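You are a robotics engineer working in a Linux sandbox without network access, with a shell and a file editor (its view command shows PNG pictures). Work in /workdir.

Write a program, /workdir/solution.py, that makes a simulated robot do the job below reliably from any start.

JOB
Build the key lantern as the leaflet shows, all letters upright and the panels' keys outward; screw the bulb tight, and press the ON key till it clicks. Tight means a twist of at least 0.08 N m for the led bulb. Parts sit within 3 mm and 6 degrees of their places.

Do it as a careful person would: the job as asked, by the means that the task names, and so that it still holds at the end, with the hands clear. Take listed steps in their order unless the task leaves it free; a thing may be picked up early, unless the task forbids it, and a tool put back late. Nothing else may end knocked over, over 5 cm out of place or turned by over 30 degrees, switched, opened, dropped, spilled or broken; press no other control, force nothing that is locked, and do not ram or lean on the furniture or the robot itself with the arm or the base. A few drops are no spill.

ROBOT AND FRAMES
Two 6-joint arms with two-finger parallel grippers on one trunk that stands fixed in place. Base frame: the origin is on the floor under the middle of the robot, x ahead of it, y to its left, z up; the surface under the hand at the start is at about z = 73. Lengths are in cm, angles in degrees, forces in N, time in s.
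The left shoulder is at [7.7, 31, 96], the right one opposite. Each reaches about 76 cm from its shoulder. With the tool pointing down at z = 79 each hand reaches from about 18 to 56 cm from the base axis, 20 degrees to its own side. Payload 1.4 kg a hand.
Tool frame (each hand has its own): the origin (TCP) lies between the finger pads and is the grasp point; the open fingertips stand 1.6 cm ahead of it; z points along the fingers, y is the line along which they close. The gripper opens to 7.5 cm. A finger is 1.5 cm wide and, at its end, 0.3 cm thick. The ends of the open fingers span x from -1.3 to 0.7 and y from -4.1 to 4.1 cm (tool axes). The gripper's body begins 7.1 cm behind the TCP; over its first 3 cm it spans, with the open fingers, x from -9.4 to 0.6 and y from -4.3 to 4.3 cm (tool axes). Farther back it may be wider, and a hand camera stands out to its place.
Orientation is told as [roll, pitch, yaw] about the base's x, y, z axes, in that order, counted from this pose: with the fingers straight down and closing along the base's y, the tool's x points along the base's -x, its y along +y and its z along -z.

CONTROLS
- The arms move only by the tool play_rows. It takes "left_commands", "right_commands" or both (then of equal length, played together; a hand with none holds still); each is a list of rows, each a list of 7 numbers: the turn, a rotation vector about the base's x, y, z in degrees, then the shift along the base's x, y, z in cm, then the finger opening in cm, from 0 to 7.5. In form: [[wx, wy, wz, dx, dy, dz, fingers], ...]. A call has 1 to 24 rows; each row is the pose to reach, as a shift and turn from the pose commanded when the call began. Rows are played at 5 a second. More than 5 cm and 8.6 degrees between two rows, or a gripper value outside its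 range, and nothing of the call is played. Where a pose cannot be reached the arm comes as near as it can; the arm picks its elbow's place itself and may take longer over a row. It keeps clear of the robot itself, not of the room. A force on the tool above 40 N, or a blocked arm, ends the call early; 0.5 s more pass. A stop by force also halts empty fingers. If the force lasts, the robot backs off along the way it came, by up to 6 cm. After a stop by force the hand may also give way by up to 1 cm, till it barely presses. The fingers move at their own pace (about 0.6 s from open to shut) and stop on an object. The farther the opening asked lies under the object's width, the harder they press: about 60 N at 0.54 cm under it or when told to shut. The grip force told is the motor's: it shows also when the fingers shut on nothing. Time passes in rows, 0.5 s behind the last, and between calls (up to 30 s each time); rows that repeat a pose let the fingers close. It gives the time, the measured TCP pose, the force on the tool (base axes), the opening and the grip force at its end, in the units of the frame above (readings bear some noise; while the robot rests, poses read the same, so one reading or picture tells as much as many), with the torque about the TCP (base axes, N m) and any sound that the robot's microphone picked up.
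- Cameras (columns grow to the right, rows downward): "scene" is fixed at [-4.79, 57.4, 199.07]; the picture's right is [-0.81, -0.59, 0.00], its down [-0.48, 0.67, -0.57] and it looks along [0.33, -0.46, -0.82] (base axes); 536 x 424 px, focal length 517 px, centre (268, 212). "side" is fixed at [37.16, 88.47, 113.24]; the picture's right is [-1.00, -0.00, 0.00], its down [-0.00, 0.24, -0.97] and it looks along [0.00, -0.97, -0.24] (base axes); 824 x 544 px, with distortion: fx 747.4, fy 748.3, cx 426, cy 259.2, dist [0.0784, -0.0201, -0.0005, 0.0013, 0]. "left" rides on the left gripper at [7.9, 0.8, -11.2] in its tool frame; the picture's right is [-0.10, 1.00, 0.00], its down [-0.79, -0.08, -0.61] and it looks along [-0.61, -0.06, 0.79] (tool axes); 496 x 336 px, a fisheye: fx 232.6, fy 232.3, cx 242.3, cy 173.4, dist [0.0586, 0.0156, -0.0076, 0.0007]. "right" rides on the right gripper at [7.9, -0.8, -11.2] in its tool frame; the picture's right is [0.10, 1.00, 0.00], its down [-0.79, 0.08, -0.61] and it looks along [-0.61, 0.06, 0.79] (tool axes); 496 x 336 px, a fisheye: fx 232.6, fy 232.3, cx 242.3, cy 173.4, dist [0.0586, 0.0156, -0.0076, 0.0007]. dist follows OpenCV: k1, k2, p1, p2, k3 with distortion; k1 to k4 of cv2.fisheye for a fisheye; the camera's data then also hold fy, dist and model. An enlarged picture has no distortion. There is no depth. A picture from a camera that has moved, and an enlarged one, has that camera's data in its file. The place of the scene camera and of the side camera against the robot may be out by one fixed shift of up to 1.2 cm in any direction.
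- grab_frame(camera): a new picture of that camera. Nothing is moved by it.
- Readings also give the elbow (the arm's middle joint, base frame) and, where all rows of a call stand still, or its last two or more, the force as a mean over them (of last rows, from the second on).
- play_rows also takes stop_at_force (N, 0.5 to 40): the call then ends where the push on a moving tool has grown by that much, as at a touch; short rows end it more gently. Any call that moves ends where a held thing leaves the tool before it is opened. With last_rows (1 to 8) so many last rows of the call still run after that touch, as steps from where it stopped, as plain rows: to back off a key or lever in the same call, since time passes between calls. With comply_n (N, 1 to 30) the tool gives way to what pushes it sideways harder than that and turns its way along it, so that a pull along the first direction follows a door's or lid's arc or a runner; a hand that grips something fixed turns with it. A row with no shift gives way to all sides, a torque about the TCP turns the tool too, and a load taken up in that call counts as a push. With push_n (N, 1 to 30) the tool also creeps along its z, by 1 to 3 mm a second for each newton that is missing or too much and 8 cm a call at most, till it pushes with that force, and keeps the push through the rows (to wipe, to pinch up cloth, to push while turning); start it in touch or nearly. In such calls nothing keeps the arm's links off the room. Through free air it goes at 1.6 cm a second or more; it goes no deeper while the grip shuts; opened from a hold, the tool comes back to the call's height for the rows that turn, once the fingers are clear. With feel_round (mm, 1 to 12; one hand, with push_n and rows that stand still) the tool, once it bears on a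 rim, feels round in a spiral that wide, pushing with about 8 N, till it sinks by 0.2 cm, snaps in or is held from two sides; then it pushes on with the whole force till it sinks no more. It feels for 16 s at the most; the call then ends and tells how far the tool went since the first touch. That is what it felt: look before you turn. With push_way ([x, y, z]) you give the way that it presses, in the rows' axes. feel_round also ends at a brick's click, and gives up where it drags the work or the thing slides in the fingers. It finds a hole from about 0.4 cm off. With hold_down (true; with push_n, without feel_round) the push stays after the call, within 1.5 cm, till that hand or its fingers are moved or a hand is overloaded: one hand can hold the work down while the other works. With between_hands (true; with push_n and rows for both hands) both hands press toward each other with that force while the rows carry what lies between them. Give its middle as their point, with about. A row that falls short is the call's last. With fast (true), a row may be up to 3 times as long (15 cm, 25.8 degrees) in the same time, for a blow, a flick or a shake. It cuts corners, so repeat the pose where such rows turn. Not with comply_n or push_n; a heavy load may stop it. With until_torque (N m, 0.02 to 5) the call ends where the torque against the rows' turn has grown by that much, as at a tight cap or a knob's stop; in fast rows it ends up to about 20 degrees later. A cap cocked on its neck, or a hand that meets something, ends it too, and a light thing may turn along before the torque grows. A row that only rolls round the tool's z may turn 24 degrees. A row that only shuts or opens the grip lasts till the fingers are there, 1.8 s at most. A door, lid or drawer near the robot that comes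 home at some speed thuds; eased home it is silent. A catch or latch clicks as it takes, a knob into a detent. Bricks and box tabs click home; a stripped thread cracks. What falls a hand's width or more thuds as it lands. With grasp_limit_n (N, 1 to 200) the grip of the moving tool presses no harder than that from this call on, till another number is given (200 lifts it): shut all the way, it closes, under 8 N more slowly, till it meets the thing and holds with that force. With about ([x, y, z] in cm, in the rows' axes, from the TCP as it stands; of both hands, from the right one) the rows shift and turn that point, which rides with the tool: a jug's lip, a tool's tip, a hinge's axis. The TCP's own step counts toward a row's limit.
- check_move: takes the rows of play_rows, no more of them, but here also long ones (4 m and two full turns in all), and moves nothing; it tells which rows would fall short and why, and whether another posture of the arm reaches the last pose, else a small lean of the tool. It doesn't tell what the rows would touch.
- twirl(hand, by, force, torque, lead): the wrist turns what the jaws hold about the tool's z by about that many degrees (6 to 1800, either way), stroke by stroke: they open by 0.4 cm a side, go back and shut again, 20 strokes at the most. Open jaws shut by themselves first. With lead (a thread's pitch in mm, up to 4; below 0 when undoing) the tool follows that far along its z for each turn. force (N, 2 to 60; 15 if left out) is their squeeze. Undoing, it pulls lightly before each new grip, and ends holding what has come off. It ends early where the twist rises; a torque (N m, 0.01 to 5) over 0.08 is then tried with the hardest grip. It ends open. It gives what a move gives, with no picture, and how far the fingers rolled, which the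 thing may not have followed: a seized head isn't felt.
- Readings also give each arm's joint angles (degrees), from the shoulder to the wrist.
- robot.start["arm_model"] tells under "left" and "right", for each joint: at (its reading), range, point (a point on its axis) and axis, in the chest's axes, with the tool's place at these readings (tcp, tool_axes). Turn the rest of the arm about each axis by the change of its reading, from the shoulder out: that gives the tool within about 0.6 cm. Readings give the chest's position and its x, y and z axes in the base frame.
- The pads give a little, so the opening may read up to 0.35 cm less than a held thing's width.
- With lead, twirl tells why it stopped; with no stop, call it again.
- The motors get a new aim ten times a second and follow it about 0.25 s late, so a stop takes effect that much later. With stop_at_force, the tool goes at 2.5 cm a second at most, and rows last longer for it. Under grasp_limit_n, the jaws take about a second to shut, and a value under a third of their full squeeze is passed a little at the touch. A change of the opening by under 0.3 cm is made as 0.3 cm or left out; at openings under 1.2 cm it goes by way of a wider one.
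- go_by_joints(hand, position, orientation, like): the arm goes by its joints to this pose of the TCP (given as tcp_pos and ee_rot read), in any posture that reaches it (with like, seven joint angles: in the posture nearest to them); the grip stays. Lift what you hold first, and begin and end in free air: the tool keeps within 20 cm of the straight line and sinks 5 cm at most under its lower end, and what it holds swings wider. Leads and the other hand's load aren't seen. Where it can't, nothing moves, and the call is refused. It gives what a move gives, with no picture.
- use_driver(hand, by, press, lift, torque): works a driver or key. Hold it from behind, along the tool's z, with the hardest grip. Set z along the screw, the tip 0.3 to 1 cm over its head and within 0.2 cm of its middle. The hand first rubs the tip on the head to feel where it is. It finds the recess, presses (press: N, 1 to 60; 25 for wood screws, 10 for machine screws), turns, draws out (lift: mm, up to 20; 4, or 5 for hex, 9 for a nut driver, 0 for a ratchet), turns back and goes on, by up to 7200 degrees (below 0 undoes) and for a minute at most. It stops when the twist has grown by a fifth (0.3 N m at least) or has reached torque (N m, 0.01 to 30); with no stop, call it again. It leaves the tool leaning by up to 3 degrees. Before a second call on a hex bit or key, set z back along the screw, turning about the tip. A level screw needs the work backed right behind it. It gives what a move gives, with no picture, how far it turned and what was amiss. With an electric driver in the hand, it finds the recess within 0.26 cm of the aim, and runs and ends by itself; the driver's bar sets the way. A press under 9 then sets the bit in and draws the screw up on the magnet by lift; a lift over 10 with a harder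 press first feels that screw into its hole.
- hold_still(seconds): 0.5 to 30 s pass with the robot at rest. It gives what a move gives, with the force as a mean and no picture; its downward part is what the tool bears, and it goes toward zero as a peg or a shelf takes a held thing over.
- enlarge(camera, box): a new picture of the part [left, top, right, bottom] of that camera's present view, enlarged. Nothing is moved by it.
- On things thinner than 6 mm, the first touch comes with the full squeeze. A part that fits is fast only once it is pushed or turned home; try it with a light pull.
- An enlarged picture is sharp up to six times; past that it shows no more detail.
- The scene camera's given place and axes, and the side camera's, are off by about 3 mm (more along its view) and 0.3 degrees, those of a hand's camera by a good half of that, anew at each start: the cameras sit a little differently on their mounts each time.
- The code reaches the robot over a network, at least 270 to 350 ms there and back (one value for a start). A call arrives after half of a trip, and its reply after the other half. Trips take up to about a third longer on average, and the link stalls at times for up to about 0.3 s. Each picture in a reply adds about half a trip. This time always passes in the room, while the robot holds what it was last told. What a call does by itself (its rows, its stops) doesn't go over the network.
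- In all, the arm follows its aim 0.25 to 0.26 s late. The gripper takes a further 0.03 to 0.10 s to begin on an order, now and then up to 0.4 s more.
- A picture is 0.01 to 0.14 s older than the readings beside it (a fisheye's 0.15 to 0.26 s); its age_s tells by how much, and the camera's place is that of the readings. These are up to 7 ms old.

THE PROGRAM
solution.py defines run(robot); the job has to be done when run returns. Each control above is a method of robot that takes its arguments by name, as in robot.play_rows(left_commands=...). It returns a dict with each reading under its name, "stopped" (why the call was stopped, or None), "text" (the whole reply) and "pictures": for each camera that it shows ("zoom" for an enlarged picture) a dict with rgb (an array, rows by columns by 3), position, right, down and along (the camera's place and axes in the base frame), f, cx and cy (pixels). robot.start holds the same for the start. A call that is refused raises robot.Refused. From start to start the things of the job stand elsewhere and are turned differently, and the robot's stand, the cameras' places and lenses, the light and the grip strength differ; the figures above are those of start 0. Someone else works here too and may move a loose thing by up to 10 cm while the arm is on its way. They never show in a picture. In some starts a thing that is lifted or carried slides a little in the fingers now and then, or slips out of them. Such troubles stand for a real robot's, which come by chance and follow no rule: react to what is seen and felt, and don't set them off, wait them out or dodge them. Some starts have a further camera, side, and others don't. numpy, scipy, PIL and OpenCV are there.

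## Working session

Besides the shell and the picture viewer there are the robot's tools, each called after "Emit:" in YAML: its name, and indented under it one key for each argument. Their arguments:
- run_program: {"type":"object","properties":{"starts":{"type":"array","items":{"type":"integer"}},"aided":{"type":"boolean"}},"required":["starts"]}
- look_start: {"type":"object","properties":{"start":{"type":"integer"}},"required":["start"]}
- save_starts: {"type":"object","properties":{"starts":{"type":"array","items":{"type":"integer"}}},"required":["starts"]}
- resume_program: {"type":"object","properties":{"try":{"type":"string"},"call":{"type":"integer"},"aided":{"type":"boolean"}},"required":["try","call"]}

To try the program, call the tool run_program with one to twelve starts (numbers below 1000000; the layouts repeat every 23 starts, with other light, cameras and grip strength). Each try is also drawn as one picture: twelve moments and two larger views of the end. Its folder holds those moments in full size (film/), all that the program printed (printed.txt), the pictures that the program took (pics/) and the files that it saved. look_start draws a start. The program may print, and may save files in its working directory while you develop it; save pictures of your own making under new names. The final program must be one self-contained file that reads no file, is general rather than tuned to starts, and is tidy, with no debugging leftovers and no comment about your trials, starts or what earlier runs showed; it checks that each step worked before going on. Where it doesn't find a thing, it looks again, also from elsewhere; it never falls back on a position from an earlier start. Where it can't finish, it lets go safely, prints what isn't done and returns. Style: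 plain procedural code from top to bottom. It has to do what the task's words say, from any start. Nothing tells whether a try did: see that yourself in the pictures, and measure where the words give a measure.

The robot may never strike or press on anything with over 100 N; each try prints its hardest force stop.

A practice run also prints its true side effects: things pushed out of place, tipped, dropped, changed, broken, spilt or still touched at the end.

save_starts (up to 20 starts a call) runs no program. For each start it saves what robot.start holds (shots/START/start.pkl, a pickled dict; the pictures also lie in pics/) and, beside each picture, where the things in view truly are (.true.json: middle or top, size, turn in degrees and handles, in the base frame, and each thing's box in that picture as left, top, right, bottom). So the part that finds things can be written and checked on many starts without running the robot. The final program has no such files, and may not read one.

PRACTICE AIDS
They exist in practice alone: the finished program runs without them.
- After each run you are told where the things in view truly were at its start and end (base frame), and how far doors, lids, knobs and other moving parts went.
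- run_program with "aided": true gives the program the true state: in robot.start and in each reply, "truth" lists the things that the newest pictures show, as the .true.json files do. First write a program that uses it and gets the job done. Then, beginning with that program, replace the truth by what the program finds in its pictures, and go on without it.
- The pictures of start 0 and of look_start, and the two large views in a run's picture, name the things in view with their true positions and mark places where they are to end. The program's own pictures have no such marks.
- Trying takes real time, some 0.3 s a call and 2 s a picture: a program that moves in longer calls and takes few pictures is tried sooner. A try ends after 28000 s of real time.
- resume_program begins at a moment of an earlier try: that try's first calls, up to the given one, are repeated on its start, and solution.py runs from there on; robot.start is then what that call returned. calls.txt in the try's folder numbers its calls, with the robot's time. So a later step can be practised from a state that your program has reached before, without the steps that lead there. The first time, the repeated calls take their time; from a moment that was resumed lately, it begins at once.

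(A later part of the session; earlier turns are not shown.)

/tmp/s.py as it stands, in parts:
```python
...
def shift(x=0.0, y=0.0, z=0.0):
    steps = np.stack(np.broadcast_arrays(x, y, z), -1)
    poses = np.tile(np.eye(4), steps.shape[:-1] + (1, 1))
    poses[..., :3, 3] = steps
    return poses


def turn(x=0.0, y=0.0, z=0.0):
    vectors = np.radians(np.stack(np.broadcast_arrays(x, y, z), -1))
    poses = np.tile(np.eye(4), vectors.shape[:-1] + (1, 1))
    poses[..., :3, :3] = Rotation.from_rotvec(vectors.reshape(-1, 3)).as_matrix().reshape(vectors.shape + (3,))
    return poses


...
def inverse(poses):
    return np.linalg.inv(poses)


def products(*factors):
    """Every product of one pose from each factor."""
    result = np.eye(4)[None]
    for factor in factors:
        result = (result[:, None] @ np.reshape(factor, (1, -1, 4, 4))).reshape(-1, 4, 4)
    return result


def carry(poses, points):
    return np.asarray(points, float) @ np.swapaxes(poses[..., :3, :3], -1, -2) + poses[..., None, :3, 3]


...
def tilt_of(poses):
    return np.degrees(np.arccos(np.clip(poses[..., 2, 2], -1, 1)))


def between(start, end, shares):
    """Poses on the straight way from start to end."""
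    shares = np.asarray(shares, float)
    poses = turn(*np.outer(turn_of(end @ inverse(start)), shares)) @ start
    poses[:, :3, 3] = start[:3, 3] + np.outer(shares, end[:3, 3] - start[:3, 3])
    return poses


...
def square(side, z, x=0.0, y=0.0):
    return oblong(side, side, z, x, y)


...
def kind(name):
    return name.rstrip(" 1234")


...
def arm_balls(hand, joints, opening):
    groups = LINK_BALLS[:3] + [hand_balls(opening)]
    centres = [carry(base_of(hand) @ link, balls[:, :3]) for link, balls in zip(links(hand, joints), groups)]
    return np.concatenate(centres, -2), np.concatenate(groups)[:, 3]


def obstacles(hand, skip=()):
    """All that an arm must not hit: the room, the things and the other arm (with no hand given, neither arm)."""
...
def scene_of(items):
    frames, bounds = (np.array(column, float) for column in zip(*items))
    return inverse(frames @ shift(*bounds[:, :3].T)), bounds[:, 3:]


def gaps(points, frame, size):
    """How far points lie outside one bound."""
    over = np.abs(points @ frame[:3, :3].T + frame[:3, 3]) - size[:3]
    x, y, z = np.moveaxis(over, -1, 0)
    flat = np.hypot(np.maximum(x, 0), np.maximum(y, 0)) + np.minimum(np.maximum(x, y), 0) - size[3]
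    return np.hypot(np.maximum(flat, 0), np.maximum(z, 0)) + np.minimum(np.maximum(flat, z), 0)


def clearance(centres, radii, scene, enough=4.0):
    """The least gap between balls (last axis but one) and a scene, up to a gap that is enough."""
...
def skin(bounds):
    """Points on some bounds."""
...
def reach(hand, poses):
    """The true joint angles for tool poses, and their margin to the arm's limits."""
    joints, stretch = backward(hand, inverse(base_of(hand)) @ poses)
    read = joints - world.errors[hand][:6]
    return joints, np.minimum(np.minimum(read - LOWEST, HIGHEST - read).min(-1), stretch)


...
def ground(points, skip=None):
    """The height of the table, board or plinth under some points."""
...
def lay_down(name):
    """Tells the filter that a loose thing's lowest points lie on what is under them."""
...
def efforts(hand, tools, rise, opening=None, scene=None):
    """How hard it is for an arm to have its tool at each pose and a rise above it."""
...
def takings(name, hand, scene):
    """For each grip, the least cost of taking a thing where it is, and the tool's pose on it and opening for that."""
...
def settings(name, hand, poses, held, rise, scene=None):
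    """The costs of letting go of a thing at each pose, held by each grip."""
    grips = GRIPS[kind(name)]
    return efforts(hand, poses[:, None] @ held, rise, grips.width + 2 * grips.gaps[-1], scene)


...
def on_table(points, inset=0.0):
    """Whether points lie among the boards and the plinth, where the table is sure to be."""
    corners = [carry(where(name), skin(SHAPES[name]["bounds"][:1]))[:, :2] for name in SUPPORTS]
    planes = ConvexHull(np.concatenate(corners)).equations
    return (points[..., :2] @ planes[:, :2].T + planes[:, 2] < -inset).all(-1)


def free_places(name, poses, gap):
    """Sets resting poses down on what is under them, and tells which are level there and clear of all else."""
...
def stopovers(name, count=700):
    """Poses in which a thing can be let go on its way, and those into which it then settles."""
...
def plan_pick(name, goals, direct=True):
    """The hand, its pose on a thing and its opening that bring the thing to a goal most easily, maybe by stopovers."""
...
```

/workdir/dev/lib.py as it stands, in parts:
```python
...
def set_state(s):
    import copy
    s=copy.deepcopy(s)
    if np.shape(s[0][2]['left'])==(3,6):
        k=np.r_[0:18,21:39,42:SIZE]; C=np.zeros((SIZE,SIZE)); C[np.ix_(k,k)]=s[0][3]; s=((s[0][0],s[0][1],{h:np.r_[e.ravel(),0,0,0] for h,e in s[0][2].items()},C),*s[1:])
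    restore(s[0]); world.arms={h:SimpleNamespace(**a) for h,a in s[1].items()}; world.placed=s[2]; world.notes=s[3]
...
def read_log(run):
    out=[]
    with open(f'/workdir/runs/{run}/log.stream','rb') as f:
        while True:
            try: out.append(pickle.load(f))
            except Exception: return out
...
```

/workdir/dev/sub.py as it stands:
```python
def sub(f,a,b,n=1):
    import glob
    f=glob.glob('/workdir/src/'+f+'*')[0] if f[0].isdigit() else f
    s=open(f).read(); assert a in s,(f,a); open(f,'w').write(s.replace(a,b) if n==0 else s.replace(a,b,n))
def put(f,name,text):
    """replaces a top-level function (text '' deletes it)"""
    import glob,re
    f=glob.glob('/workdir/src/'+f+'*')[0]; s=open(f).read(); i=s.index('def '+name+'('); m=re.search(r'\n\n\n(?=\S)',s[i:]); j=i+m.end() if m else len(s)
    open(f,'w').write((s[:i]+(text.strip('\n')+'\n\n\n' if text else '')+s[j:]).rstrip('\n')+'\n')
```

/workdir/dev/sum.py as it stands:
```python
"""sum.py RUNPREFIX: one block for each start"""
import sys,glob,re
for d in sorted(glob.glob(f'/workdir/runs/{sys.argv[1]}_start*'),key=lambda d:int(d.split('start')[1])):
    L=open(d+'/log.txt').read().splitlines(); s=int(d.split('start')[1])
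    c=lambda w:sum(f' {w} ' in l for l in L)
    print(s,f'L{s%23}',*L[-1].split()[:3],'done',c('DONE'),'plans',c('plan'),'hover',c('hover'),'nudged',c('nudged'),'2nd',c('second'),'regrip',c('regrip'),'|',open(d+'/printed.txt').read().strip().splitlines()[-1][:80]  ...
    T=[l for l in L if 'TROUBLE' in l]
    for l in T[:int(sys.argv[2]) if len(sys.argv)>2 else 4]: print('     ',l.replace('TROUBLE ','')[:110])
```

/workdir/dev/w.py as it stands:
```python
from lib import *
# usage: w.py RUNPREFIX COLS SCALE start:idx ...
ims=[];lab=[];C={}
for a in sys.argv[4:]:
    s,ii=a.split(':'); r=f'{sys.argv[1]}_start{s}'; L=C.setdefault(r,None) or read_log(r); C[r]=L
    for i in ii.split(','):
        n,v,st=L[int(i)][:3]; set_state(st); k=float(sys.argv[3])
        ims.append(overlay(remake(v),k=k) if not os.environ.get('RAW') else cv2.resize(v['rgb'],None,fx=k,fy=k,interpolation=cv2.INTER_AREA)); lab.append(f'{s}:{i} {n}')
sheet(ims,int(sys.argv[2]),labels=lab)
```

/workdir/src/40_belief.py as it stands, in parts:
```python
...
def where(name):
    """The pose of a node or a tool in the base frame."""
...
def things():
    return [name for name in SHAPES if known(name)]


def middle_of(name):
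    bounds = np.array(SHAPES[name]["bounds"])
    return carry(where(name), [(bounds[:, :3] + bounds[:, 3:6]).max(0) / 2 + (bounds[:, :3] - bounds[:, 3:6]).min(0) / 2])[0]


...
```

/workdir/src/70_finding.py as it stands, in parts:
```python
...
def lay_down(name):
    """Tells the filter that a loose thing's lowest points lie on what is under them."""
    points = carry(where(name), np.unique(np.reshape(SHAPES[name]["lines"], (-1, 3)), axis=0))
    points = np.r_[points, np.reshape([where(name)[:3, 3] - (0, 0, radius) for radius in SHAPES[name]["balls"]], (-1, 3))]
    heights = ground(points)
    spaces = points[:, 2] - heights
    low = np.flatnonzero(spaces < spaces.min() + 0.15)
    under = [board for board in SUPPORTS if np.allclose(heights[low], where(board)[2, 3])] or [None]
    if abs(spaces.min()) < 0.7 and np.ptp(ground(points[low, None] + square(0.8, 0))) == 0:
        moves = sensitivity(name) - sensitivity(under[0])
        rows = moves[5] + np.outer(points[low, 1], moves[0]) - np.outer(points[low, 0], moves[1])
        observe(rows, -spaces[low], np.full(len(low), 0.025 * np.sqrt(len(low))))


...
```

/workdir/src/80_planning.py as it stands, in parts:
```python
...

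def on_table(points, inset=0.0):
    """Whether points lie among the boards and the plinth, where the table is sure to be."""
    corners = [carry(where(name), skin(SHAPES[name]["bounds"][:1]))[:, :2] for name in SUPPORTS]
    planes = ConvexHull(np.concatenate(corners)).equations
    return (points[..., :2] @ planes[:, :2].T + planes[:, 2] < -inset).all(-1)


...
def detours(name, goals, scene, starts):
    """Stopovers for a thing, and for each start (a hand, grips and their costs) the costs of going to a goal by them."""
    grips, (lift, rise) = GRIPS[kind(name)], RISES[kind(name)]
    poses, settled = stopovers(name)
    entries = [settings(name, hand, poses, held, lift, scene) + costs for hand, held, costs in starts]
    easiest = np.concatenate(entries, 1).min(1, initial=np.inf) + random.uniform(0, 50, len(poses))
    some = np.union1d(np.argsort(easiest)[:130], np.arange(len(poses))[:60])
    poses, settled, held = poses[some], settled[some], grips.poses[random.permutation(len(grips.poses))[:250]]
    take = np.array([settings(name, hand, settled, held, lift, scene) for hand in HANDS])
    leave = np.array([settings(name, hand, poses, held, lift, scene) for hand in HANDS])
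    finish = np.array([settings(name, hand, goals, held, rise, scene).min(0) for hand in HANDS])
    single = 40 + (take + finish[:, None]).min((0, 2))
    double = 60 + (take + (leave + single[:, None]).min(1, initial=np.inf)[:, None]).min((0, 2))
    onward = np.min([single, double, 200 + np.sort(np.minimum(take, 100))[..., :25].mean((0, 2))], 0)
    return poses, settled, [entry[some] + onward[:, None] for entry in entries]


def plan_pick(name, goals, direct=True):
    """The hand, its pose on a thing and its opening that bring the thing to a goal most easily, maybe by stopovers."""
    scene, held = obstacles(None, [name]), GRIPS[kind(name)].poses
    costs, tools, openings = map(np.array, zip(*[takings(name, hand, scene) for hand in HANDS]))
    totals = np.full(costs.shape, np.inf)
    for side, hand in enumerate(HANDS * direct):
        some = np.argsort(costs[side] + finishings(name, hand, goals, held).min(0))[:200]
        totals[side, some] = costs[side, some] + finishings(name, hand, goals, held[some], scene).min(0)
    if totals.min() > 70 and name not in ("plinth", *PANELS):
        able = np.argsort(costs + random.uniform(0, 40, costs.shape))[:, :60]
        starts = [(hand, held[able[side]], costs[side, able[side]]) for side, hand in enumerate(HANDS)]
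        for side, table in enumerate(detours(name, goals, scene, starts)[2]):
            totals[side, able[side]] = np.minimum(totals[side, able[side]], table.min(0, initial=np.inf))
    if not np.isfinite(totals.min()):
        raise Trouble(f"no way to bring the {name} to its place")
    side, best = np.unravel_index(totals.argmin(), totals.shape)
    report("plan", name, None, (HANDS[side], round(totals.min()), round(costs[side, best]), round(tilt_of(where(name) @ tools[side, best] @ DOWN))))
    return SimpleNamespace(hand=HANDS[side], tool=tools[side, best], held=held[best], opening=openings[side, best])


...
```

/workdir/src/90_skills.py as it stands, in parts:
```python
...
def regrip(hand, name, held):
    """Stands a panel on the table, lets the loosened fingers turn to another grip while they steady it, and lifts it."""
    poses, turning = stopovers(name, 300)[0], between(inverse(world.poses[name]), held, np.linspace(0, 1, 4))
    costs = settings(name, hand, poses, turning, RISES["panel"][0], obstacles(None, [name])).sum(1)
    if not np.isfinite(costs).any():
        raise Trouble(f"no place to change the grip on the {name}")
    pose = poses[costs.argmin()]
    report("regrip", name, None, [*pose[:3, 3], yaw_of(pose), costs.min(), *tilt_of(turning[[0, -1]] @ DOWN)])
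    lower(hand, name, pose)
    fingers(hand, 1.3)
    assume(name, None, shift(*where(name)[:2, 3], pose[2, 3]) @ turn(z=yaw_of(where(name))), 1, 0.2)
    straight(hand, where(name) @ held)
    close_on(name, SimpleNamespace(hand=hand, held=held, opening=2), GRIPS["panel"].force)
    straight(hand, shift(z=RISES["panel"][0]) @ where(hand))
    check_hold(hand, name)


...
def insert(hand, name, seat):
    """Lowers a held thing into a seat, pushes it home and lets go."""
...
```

```bash
cd /workdir; python3 dev/sum.py 033; grep -E 'bulb' runs/033_start142/log.txt | sed 's/  */ /g' | cut -c1-120 | head -60; grep -h -E 'second|regrip' runs/033_start1{38,39,42}/log.txt | sed 's/  */ /g' | cut -c1-120
```

```text
138 L0 335 c607 t=1131 done 14 plans 16 hover 14 nudged 3 2nd 6 regrip 1 | cpu 112 placed 13
       43 c87 t=167 keycap the keycap is not as it was
       46 c92 t=176 keycap no way to bring the keycap to its place
       49 c96 t=188 keycap no way to bring the keycap to its place
       52 c100 t=198 keycap no way to bring the keycap to its place
139 L1 355 c619 t=1172 done 14 plans 16 hover 15 nudged 7 2nd 7 regrip 1 | cpu 110 placed 13
      116 c244 t=507 tube the plinth is not as it was
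142 L4 364 c621 t=1147 done 14 plans 15 hover 18 nudged 8 2nd 8 regrip 0 | cpu 108 placed 13
143 L5 128 c269 t=606 done 3 plans 3 hover 2 nudged 0 2nd 1 regrip 0 | cpu 73 placed 2
      110 c226 t=462 tube no way to bring the tube to its place
      113 c234 t=483 tube no way to bring the tube to its place
      116 c241 t=507 tube no way to bring the tube to its place
      119 c247 t=529 tube no way to bring the tube to its place
 12 c20 t=29 identify bulb [0.66 1.18 1. ]
 13 c21 t=29 identify bulb [0.82 6.45 1. ]
 29 c50 t=97 identify bulb [0.86 7.49 1. ]
 83 c156 t=300 plan bulb ('left', 28, 16, 18)
 84 c159 t=308 refit bulb [0.93 4. 5.8 5.8 5.29]
 85 c163 t=313 refit bulb [0.88 1. 5.41 4.97 4.76]
 86 c165 t=317 closed bulb [ 3.34 -0.07 -0.02 0. 0.18 -0.28 0.07]
 87 c167 t=319 refit bulb [0.89 1. 3.52 3.11 2.83]
 88 c167 t=319 onward bulb 12.0
 89 c170 t=330 refit bulb [0.89 1. 3.74 3.48 3.46]
 90 c173 t=337 second bulb [ 0.87 4.81 0.07 -0.08 -0.2 -0.01 -2.43 0.07 -4.86]
 91 c175 t=343 refit bulb [0.9 4. 3.63 3.68 3.49]
 92 c178 t=347 refit bulb [0.93 4. 4.07 4.39 3.94]
 93 c179 t=349 hover bulb [ 0.05 0.14 1.05 0.82 -0.23 -0.04]
 94 c180 t=352 landed bulb [-0.2 0.04 0.42 -0.18 0.84 0.15]
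 95 c181 t=352 refit bulb [0.81 4. 3.53 5.07 3.1 ]
 96 c181 t=352 seen bulb [ 0.2 0.26 0.61 0.32 -4.4 0.67]
 97 c182 t=355 nudged bulb [ 0.07 0.25 1.12 -0.2 1.57 -0.42]
 98 c183 t=355 refit bulb [0.9 4. 4.26 6.41 6.16]
 99 c183 t=355 seen bulb [ 0.37 0.32 1.04 -0.76 -2.31 -0.88]
100 c184 t=359 nudged bulb [-0.08 0.53 1.5 -0.61 1.78 -0.56]
101 c185 t=359 refit bulb [0.76 4. 3.97 4.28 1.69]
102 c185 t=359 seen bulb [-0.13 0.45 1.45 -2.45 1.65 -0.88]
103 c187 t=361 refit bulb [0.71 1. 4. 3.99 0.75]
104 c189 t=366 second bulb [ 0.93 5.32 0.43 0.12 0.06 -0.07 -0.11 -12.1 -1.3 ]
105 c191 t=371 refit bulb [0.59 4. 1.37 1.84 0.62]
106 c195 t=376 refit bulb [0.68 4. 1.17 3.17 0.56]
107 c198 t=382 hover bulb [-0.22 0.23 1.06 0.92 0.59 0.19]
108 c199 t=385 landed bulb [-0.34 0.31 1.44 -1.56 2.26 -0.41]
109 c200 t=385 refit bulb [0.73 1. 4.33 4.15 1.16]
110 c200 t=385 seen bulb [-0.2 0.53 1.49 -1.84 2.07 -0.63]
111 c202 t=387 refit bulb [0.67 1. 3.37 3.26 0.57]
112 c206 t=392 refit bulb [0.69 1. 3.68 2.45 2.81]
113 c208 t=395 hover bulb [-0.02 0.05 1.01 -0.12 0.82 0.04]
114 c209 t=398 landed bulb [-0.08 0.07 1.18 -1.85 1.42 -0.28]
115 c210 t=398 refit bulb [0.75 1. 4.65 2.64 2.66]
116 c210 t=398 seen bulb [-0.03 0.29 1.33 -2.19 1.73 -0.44]
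117 c211 t=401 nudged bulb [ 0.02 0.29 1.35 -0.84 2.33 -0.65]
118 c212 t=401 refit bulb [0.77 1. 4.9 2.84 3.18]
119 c212 t=401 seen bulb [-0.01 0.24 1.26 -1.08 2.35 -0.43]
120 c213 t=405 nudged bulb [ 0.03 0.11 1.2 -1.35 2.14 -0.45]
121 c214 t=405 refit bulb [0.72 1. 4.14 3.19 3.43]
122 c214 t=405 seen bulb [ 0. 0.23 1.26 -1.16 2.25 -0.35]
123 c216 t=407 refit bulb [0.7 1. 3.93 3.59 0.75]
124 c218 t=412 second bulb [ 0.88 4.69 0.2 0.05 0.09 -0.08 -1.2 -6.06 1.16]
125 c220 t=416 refit bulb [0.6 1. 2.42 1.94 0.61]
126 c224 t=421 refit bulb [0.66 1. 3.44 1.44 1.59]
127 c227 t=426 hover bulb [-0.17 0.12 1.6 -0.01 1.42 0.17]
128 c228 t=429 landed bulb [-0.17 0.15 1.66 -1.85 1.99 -0.08]
129 c229 t=429 refit bulb [0.64 4. 2.01 2.56 1.71]
130 c229 t=429 seen bulb [-0.29 0.22 1.87 -4.07 4.98 -0.2 ]
131 c231 t=431 refit bulb [0.71 1. 3.97 3.8 1.38]
132 c235 t=436 refit bulb [0.72 1. 4.17 4.02 3.92]
133 c238 t=441 hover bulb [ 0.06 0.04 0.73 0.4 -0.34 -0.13]
134 c239 t=444 landed bulb [ 0.09 0.11 1.08 -1.89 1.78 -0.49]
135 c240 t=444 refit bulb [0.8 1. 5.38 3.71 3.74]
136 c240 t=444 seen bulb [ 0.08 0.22 1.2 -2.02 1.98 -0.21]
137 c241 t=447 nudged bulb [ 0.01 0.12 1.2 -0.85 1.81 -0.3 ]
138 c242 t=447 refit bulb [0.79 1. 5.19 3.99 4.02]
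139 c242 t=447 seen bulb [ 0.08 0.22 1.09 -0.97 1.44 -0.34]
 95 c180 t=342 second bulb [ 0.77 5.04 0.23 -0.08 0.05 -0.04 1.54 -7.52 4.3 ]
209 c403 t=764 regrip panel 1 [ 51.36 7.12 73.94 156.89 57.28 9.52 50. ]
214 c420 t=802 second panel 1 [ 0.87 20.65 3.04 0.03 -0.06 0.05 -0.59 0.56 -0.2 ]
235 c453 t=863 second panel 2 [ 0.8 71.96 2.75 0.01 -0.05 -0.1 -0.07 0.01 0.12]
249 c472 t=896 second panel 2 [ 0.76 64.17 16.02 0.03 -0.05 -0.08 -0.5 0.29 0.52]
269 c506 t=956 second panel 3 [ 0.87 23.02 6.85 0.05 -0.05 -0.07 -0.17 -0.01 0.94]
290 c540 t=1018 second panel 4 [ 0.67 45.58 0.08 0.02 -0.11 -0.03 -0.32 0.57 0.23]
 82 c154 t=289 second bulb [ 0.8 4.17 0.1 0.1 -0.08 -0.18 0.72 -0.77 -0.15]
115 c242 t=495 second tube [ 0.95 22.64 5.6 0.22 -0.03 -0.01 -0.04 -0.83 -0.13]
208 c399 t=774 second panel 1 [ 0.83 20.51 2.25 -0.03 -0.08 0.05 -0.28 0.3 0.35]
229 c430 t=831 second panel 2 [ 0.73 62.24 1.77 0.01 0.01 -0.02 -0.49 0.15 0.23]
249 c460 t=886 regrip panel 3 [ 51.06 26.69 73.83 -171.43 24.64 14.74 50. ]
254 c474 t=918 second panel 3 [ 0.89 22.09 1.87 0.04 -0. -0.01 -0.65 0.36 0.28]
268 c493 t=951 second panel 3 [ 0.85 20.06 0.57 0.21 -0.03 0.12 -1.57 1.05 0.94]
307 c548 t=1047 second panel 4 [ 0.77 60.01 5.91 0.03 -0.03 -0.01 -0.01 0.17 0.05]
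 90 c173 t=337 second bulb [ 0.87 4.81 0.07 -0.08 -0.2 -0.01 -2.43 0.07 -4.86]
104 c189 t=366 second bulb [ 0.93 5.32 0.43 0.12 0.06 -0.07 -0.11 -12.1 -1.3 ]
124 c218 t=412 second bulb [ 0.88 4.69 0.2 0.05 0.09 -0.08 -1.2 -6.06 1.16]
144 c248 t=459 second bulb [ 0.79 4.53 0.4 -0.35 0.13 0.1 -8.19 53.66 -7.51]
256 c458 t=850 second panel 1 [ 0.81 77.81 1.87 0.02 -0.07 0.04 -0.27 -0.1 0.33]
277 c490 t=913 second panel 2 [ 0.82 18.78 3.23 -0.12 0.04 -0.05 -0.37 0.28 0.17]
298 c519 t=968 second panel 3 [ 0.7 47.28 1.42 -0.14 -0.08 -0. -0.66 0.11 0.29]
319 c549 t=1028 second panel 4 [ 0.85 21.35 2.48 0.02 -0.07 -0.09 0.13 -0.22 0.59]
```

View /workdir/runs/033_start142/film.png

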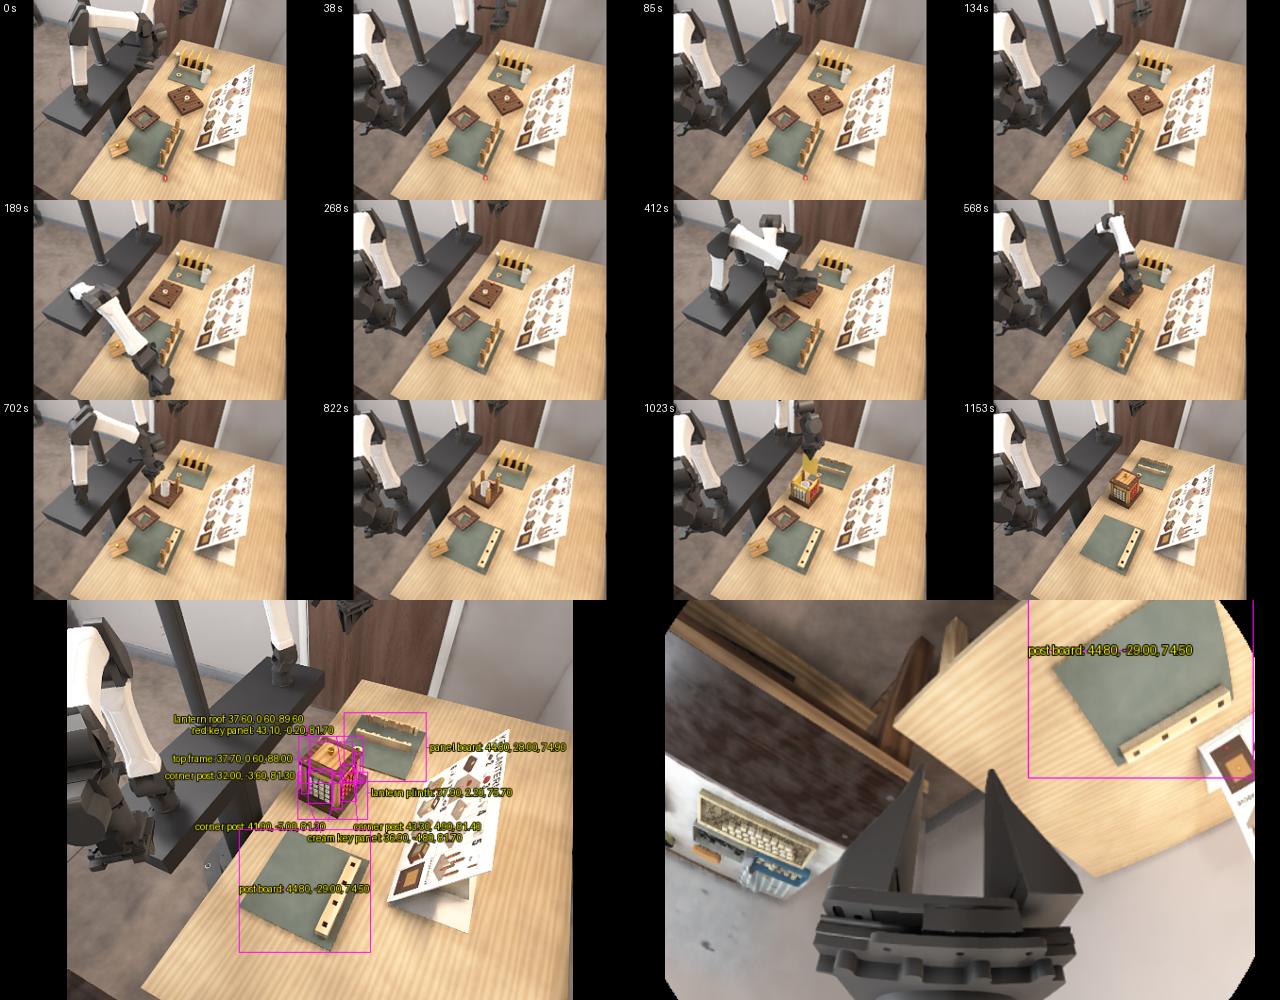

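```bash
cd /workdir; sed -n 141,185p runs/033_start142/log.txt | grep -v -E 'seen|nudged' | sed 's/  */ /g' | cut -c1-120; cd dev; python3 w.py 033 4 0.65 142:90,95,98,104,124,144,145,147
```

```text
141 c244 t=451 refit bulb [0.76 1. 4.83 4.56 4.63]
143 c246 t=453 refit bulb [0.63 1. 2.81 2.72 1.07]
144 c248 t=459 second bulb [ 0.79 4.53 0.4 -0.35 0.13 0.1 -8.19 53.66 -7.51]
145 c250 t=464 refit bulb [0.79 1. 2.98 2.97 2.94]
146 c254 t=472 refit bulb [0.77 1. 2.97 2.1 0.86]
147 c257 t=477 hover bulb [ 0.01 0.18 0.96 0.03 -0.05 -0.19]
148 c258 t=480 landed bulb [ 0.32 -0.1 -0.81 -0.62 -0.66 -0.24]
149 c259 t=480 refit bulb [ 0.72 1. 2.17 1.84 -1.15]
151 c260 t=482 sunk bulb [ 0.32 -0.28 -0.6 -0.66 -1.08 -0.13]
152 c264 t=487 refit bulb [ 0.79 12. -3.22 -2.08 2.96]
153 c264 t=487 left bulb [ 0.07 0.02 -2. -0.28 -1. 99.93]
154 c267 t=498 refit bulb [0.73 1. 3.09 2.69 2.45]
155 c272 t=511 stroke bulb [ -2.02 176.19 0.04 0. ]
156 c276 t=519 refit bulb [0.68 4. 0.81 2.47 1.95]
157 c281 t=531 stroke bulb [ -1.93 176.47 0. 0. ]
158 c284 t=538 refit bulb [0.62 4. 1.32 1.78 0.85]
159 c288 t=549 stroke bulb [ -1.92 176.14 0.01 0. ]
160 c292 t=557 refit bulb [ 0.75 12. -3.96 -3.75 3.58]
161 c299 t=574 stroke bulb [ -2.75 114.69 inf inf]
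162 c302 t=582 DONE bulb 
163 c302 t=582 plan tube ('left', 10, 6, 0)
164 c305 t=590 refit tube [ 0.91 1. 24.25 23.32 22.44]
165 c308 t=593 refit tube [ 0.92 1. 24.89 23.4 22.5 ]
166 c310 t=598 closed tube [ 4.84 -0.04 0.03 -0.03 -0.09 -0.09 0.2 ]
167 c312 t=600 refit tube [ 0.96 1. 15.89 14.86 14.24]
168 c312 t=600 onward tube 4.0
169 c315 t=608 refit tube [ 0.95 1. 15.41 14.38 13.72]
170 c319 t=614 refit tube [ 0.97 1. 13.92 12.98 12.07]
171 c320 t=616 hover tube [ 0.03 -0.02 1.29 0.07 0.14 0.01]
172 c321 t=619 landed tube [-0.11 0.11 0.19 0.11 0.25 -0.09]
173 c322 t=619 refit tube [ 0.97 1. 16.26 15.21 14.57]
175 c323 t=622 sunk tube [-0.04 -0.11 0.08 -0.19 0.05 0.07]
176 c327 t=627 refit tube [ 0.96 1. 26.72 25.19 24.18]
177 c327 t=627 left tube [ 0.01 0.04 0.05 0. -0.11 -0.02]
178 c327 t=627 DONE tube 
179 c327 t=627 plan post 1 ('right', 13, 6, 30)
180 c331 t=638 refit post 1 [ 0.86 1. 41.65 39.48 37.2 ]
181 c335 t=643 refit post 1 [ 0.81 4. 32.7 34.46 33.08]
182 c337 t=647 closed post 1 [ 1.73 -0.05 -0. 0.15 -0.16 -0.09 -0.24]
183 c339 t=649 refit post 1 [ 0.89 1. 40.04 38.26 37.17]
184 c339 t=649 onward post 1 7.0Traceback (most recent call last):
  File "/workdir/dev/w.py", line 8, in <module>
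    ims.append(overlay(remake(v),k=k) if not os.environ.get('RAW') else cv2.resize(v['rgb'],None,fx=k,fy=k,interpolation=cv2.INTER_AREA)); lab.append(f'{s}:{i} {n}')
                       ~~~~~~^^^
  File "/workdir/dev/lib.py", line 23, in remake
    return {**v,'image':cv2.GaussianBlur(8*np.sqrt(v['rgb'].astype(np.float32)+4),(0,0),1.0),'maps':{}}
           ^^^^^^^^^^^^^^^^^^^^^^^^^^^^^^^^^^^^^^^^^^^^^^^^^^^^^^^^^^^^^^^^^^^^^^^^^^^^^^^^^^^^^^^^^^^^
TypeError: 'NoneType' object is not a mapping
```

View /workdir/m.png

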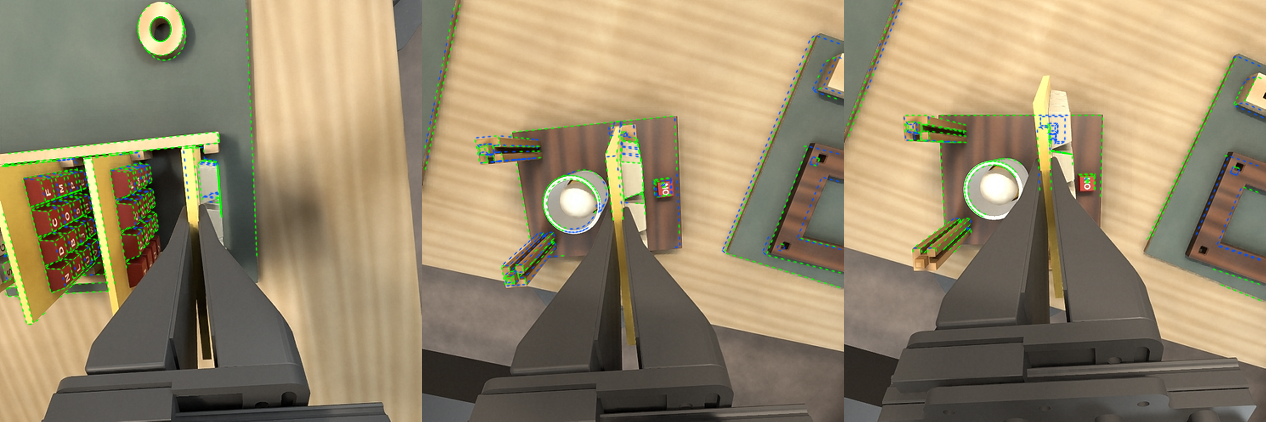

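```bash
cd /workdir/dev; python3 w.py 033 4 0.65 142:90,95,98,104,124,144,152,160
```

```text
(no output)
```

View /workdir/m.png

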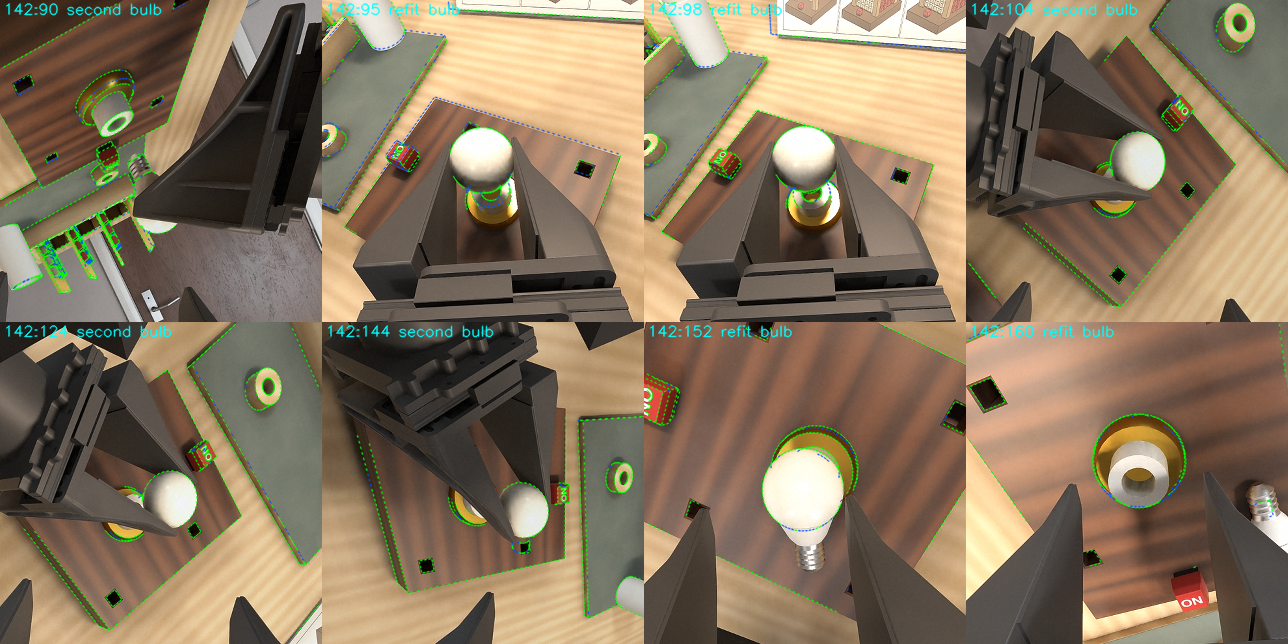

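```bash
cd /workdir; sed -n 42,75p runs/033_start138/log.txt | grep -v -E 'seen|nudged| wide' | sed 's/  */ /g' | cut -c1-120; cd dev; cat > r8.py <<'E'
from lib import *
import lib
lib.report=lambda *a:None
def why(n):
    G=GRIPS[kind(n)]
    print(n,'at',where(n)[:3,3],'axis',where(n)[:3,2])
    for h in HANDS:
        T=where(n)@products(G.poses,G.leans); q,m=reach(h,T); q2,m2=reach(h,shift(z=RISES[kind(n)][0])@T); lik=(np.abs(T[:,2,1])<.56)&(T[:,2,2]<-.05); ok=(np.minimum(m,m2)>2)&lik
        if not ok.any(): print(h,'unreachable',np.minimum(m,m2)[lik].max().round(),m[lik].max().round()); continue
        names=['room']+[x for x in things() if x!=n]; R=[]
        for o in names:
            sc=scene_of(ROOM if o=='room' else [(where(o),b) for b in SHAPES[o]['bounds']])
            c,rad=arm_balls(h,q[ok],G.width+2*G.gaps[-1]); R.append(clearance(c,rad*1.12,sc))
        R=np.array(R)
        for b in np.argsort(-R.min(0))[:3]: print(h,'n=%d best %.2f by %s tilt %.0f margin %.0f'%(ok.sum(),R.min(0)[b],names[R[:,b].argmin()],tilt_of(T[ok][b]@DOWN),np.minimum(m,m2)[ok][b]))
        print(h,'takings',np.sort(takings(n,h,obstacles(None,[n]))[0])[:6])
if __name__=='__main__':
  for a in sys.argv[1:]:
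    r,i,n=a.split(':'); L=read_log(r); set_state(L[int(i)][2]); why(n)
    print('truth',[t for e in L[:int(i)+1] if e[5] for t in e[5] if n in t['name']][-1:])
E
python3 r8.py 033_start138:46:keycap 033_start143:110:tube 033_start143:119:tube; python3 w.py 033 3 0.85 138:45 143:112,118
```

```text
 41 c85 t=164 refit keycap [0.88 4. 8.6 9.86 9.46]
 42 c87 t=167 refit keycap [ 0.51 12. -8.46 -4.59 0.59]
 43 c87 t=167 TROUBLE keycap the keycap is not as it was
 44 c90 t=171 identify keycap [0.77 6.92 1. ]
 45 c92 t=176 identify plinth [ 0.81 68.3 1. ]
 46 c92 t=176 TROUBLE keycap no way to bring the keycap to its place
 47 c94 t=182 identify keycap [0.76 6.79 1. ]
 48 c96 t=188 identify plinth [ 0.82 69.97 1. ]
 49 c96 t=188 TROUBLE keycap no way to bring the keycap to its place
 50 c98 t=193 identify keycap [0.76 7.33 1. ]
 51 c100 t=198 identify plinth [ 0.83 71.91 1. ]
 52 c100 t=198 TROUBLE keycap no way to bring the keycap to its place
 53 c102 t=204 identify keycap [0.78 7.43 1. ]
 54 c104 t=210 identify plinth [ 0.81 67.62 1. ]
 55 c104 t=210 plan keycap ('right', 104, 90, 52)
 56 c107 t=218 refit keycap [0.66 1. 4.66 4.05 4.05]
 57 c109 t=220 refit keycap [0.63 1. 3.82 3.57 3.25]
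 58 c111 t=224 closed keycap [ 1.69 0. 0.15 -0.12 -20.28 -4.14 -23.46]
 59 c113 t=226 refit keycap [ 0.84 12. 3.45 4.17 4.26]
 60 c113 t=226 onward keycap inf
 61 c113 t=226 stopover keycap [ 48.26 -23.4 73.37 69.92]
 62 c115 t=230 refit keycap [0.82 1. 4.9 4.6 1.96]
 63 c124 t=245 identify keycap [ 0.85 10.58 1. ]
 64 c124 t=245 left keycap [-13.73 -2.43 -3.77 1.47 0.56 -12.33]
 65 c124 t=245 plan keycap ('right', 19, 13, 2)
 66 c127 t=255 refit keycap [0.78 1. 8.87 8.75 8.75]
 67 c129 t=257 refit keycap [0.78 1. 8.81 8.76 8.41]
 68 c131 t=261 closed keycap [ 1.67 0.05 -0.29 -0.19 0.46 -0.3 0.14]
 69 c133 t=262 refit keycap [0.8 1. 6.61 6.07 5.71]
 70 c133 t=262 onward keycap 4.0
 71 c135 t=266 refit keycap [0.84 4. 6.78 6.88 6.73]
 72 c139 t=271 refit keycap [0.82 1. 7.03 6.55 6.21]
 73 c142 t=275 hover keycap [ 0.03 -0.03 1.13 0.02 0. 0.07]
 74 c143 t=278 landed keycap [-0.01 0.01 -0.11 -0.32 0.09 0.17]
keycap at [ 59.27 -33.88  73.46] axis [0.02 0.04 1.  ]
left unreachable -38.0 -38.0
right n=1124 best -0.16 by post board tilt 52 margin 50
right n=1124 best -0.23 by post board tilt 34 margin 17
right n=1124 best -0.25 by post board tilt 50 margin 44
right takings [inf inf inf inf inf inf]
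truth [{'name': 'red keycap', 'centre': [59.2, -33.8, 74.6], 'size': [1.8, 1.8, 1.4], 'yaw': 21.0, 'tilt': 0, 'foot_top_z': [73.9, 75.2]}]
tube at [64.45  7.49 77.14] axis [0.85 0.07 0.53]
left n=19 best 1.70 by leaflet tilt 36 margin 11
left n=19 best 1.54 by leaflet tilt 36 margin 13
left n=19 best 1.35 by leaflet tilt 36 margin 9
left takings [25.08 27.3  50.22 74.13   inf   inf]
right unreachable -8.0 -8.0
truth [{'name': 'frosted tube', 'centre': [64.3, 7.4, 77.2], 'size': [5.0, 5.0, 8.0], 'yaw': 39.0, 'tilt': 57, 'foot_top_z': [72.4, 82.1]}]
tube at [64.38  7.52 77.2 ] axis [0.84 0.07 0.53]
left n=22 best 2.09 by leaflet tilt 35 margin 9
left n=22 best 1.77 by leaflet tilt 35 margin 12
left n=22 best 1.75 by leaflet tilt 35 margin 7
left takings [21.8  29.44 38.32 84.93   inf   inf]
right unreachable -8.0 -8.0
truth [{'name': 'frosted tube', 'centre': [64.3, 7.4, 77.2], 'size': [5.0, 5.0, 8.0], 'yaw': 39.0, 'tilt': 57, 'foot_top_z': [72.4, 82.1]}]
```

View /workdir/m.png

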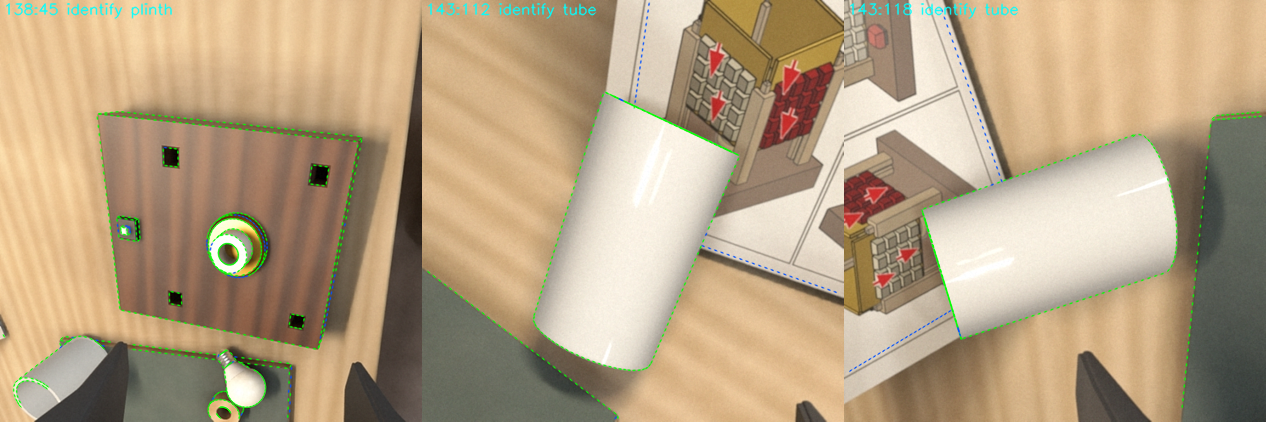

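```bash
cd /workdir/dev; cat > r9.py <<'E'
from lib import *
import lib
lib.report=lambda *a:None
L=read_log('033_start143'); set_state(L[119][2]); n='tube'
scene=obstacles(None,[n]); c,t,o=takings(n,'left',scene); a=np.argsort(c)[:4]; held=GRIPS[n].poses[a]
poses,settled=stopovers(n); print(len(poses),(np.abs(settled[:,2,2])<.5).sum(),settled[:,:2,3].min(0),settled[:,:2,3].max(0))
print(held[0]); print(np.sort(settings(n,'left',poses,held,5,None),0)[:3]); print(np.sort(settings(n,'left',poses,held,5,scene),0)[:3])
print(settled[np.abs(settled[:,2,2])<.5][:,:3,3])
E
python3 r9.py
```

```text
356 37 [ 37.46 -48.92] [56.94 12.87]
[[ 0.    0.87 -0.5   0.  ]
 [ 0.   -0.5  -0.87  0.  ]
 [-1.    0.   -0.    1.  ]
 [ 0.    0.    0.    1.  ]]
[[14.37 12.56 14.34 12.54]
 [14.43 12.66 14.43 12.65]
 [14.72 12.68 14.56 12.73]]
[[inf inf inf inf]
 [inf inf inf inf]
 [inf inf inf inf]]
[[ 54.84 -22.53  75.5 ]
 [ 56.1  -21.58  75.5 ]
 [ 56.09 -17.68  75.5 ]
 [ 40.07 -19.94  75.5 ]
 [ 38.51 -21.09  75.5 ]
 [ 55.66 -16.01  75.5 ]
 [ 44.31 -22.33  75.5 ]
 [ 38.8  -20.24  75.5 ]
 [ 40.54 -20.96  75.5 ]
 [ 53.75 -21.97  75.5 ]
 [ 53.54 -21.13  75.5 ]
 [ 54.56 -20.72  75.5 ]
 [ 56.71 -16.05  75.5 ]
 [ 54.22 -22.36  75.5 ]
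 [ 53.93 -20.12  75.5 ]
 [ 50.26  11.    76.44]
 [ 56.81  -9.4   75.5 ]
 [ 56.82 -18.49  75.5 ]
 [ 38.97 -20.98  75.5 ]
 [ 54.76 -20.92  75.5 ]
 [ 56.7  -17.5   75.5 ]
 [ 37.51 -20.75  75.5 ]
 [ 49.63 -48.42  76.43]
 [ 53.52 -19.17  75.5 ]
 [ 53.04   9.22  76.44]
 [ 50.77  11.59  76.44]
 [ 39.14 -21.42  75.5 ]
 [ 47.84 -21.18  75.5 ]
 [ 38.79 -23.29  75.5 ]
 [ 55.37  -6.36  75.5 ]
 [ 43.47 -22.5   75.5 ]
 [ 56.63 -10.67  75.5 ]
 [ 39.24 -21.64  75.5 ]
 [ 54.98 -19.08  75.5 ]
 [ 54.36 -17.75  75.5 ]
 [ 40.92 -21.2   75.5 ]
 [ 52.51  11.51  76.44]]
```

```bash
cd /workdir/dev; cat > /tmp/ed3.py <<'E'
import sys; sys.path.insert(0,'/workdir/dev')
from sub import *
put('80','on_table','''def on_table(points, inset):
    """Whether points lie among the places where things have stood, so that the table is sure to be there."""
    corners = [carry(where(name), skin(SHAPES[name]["bounds"][:1])) for name in SUPPORTS]
    corners += [[middle_of(name) for name in things()], world.notes.get("table", np.zeros((0, 3)))]
    outline = ConvexHull(np.concatenate(corners)[:, :2])
    world.notes["table"] = np.concatenate(corners)[outline.vertices]
    return (points[..., :2] @ outline.equations[:, :2].T + outline.equations[:, 2] < -inset).all(-1)
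''')
put('80','stopovers','''def stopovers(name, hand=None, held=None, wanted=300):
    """Poses in which a thing can be let go on its way, maybe by a hand with some grips, and those it then settles into."""
    rests, points, count = STOPS[kind(name)], skin(SHAPES[name]["bounds"]), 60000 if hand else 4000
    x, y, yaw = random.uniform((26, -55, 0), (62, 45, 360), (count, 3)).T
    settled = shift(x, y) @ turn(z=yaw) @ rests[random.integers(len(rests), size=count)]
    axes = QUARTERS[random.integers(4, size=count)]
    angles = random.choice((0, 1), count) * {"keycap": 25, "tube": 18}.get(name, 0) * (np.abs(settled[:, 2, 2]) > 0.9)
    leans = axes @ turn(x=angles) @ inverse(axes)
    if hand:
        tools = shift(z=TABLE) @ settled @ leans @ held[random.integers(len(held), size=count)]
        some = np.argsort(efforts(hand, tools, 3) + random.uniform(0, 60, count))[:3000]
        settled, leans = settled[some], leans[some]
    settled, free = free_places(name, settled, 2.5)
    settled, poses = settled[free][:wanted], (settled @ leans)[free][:wanted]
    poses[:, 2, 3] += carry(settled, points)[..., 2].min(1) - carry(poses, points)[..., 2].min(1)
    return poses, settled
''')
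sub('80','''    poses, settled = stopovers(name)
''','''    found = [stopovers(name, wanted=60)] + [stopovers(name, hand, held) for hand, held, _ in starts if len(held)]
    poses, settled = map(np.concatenate, zip(*found))
''')
sub('80','''        able = np.argsort(costs + random.uniform(0, 40, costs.shape))[:, :60]
''','''        able = [np.argsort(row + random.uniform(0, 40, len(row)))[:min(np.isfinite(row).sum(), 60)] for row in costs]
''')
sub('90','stopovers(name, 300)[0], between(inverse(world.poses[name]), held, np.linspace(0, 1, 4))','stopovers(name, hand, held[None])[0], between(inverse(world.poses[name]), held, np.linspace(0, 1, 4))')
sub('70','''    low = np.flatnonzero(spaces < spaces.min() + 0.15)
    under = [board for board in SUPPORTS if np.allclose(heights[low], where(board)[2, 3])] or [None]
    if abs(spaces.min()) < 0.7 and np.ptp(ground(points[low, None] + square(0.8, 0))) == 0:
''','''    low = np.flatnonzero((spaces < spaces.min() + 0.15) & (np.ptp(ground(points[:, None] + square(0.6, 0)), axis=1) == 0))
    under = [board for board in SUPPORTS if np.allclose(heights[low], where(board)[2, 3])] or [None]
    if abs(spaces.min()) < 0.7 and len(low):
''')
E
python3 /tmp/ed3.py; cat > r9.py <<'E'
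from lib import *
import lib
lib.report=lambda *a:print('   ',a[0],a[1],a[3]) if len(a)>3 else 0
for a in sys.argv[1:]:
    r,i,n=a.split(':'); L=read_log(r); set_state(L[int(i)][2]); t=time.process_time()
    if n in('keycap',): lay_down(n); print(where(n)[:3,3])
    for k in range(3):
        try: plan_pick(n,where('plinth')@SEATS[kind(n)])
        except Trouble as e: print(a,e)
    print(a,round(time.process_time()-t))
E
python3 r9.py 033_start143:119:tube 033_start138:46:keycap 032_start123:62:bulb 032_start117:44:keycap 032_start120:125:tube
```

```text
033_start143:119:tube no way to bring the tube to its place
033_start143:119:tube no way to bring the tube to its place
033_start143:119:tube no way to bring the tube to its place
033_start143:119:tube 2
[ 59.13 -33.97  73.92]
    plan keycap ('right', 71, 58, 42)
    plan keycap ('right', 71, 58, 42)
    plan keycap ('right', 71, 58, 42)
033_start138:46:keycap 4
    plan bulb ('left', 393, 51, 16)
    plan bulb ('left', 153, 17, 14)
    plan bulb ('left', 329, 13, 9)
032_start123:62:bulb 1
[ 58.06 -40.88  73.19]
032_start117:44:keycap no way to bring the keycap to its place
032_start117:44:keycap no way to bring the keycap to its place
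032_start117:44:keycap no way to bring the keycap to its place
032_start117:44:keycap 1
    plan tube ('left', 189, 39, 36)
    plan tube ('left', 179, 102, 36)
    plan tube ('left', 190, 39, 36)
032_start120:125:tube 2
```

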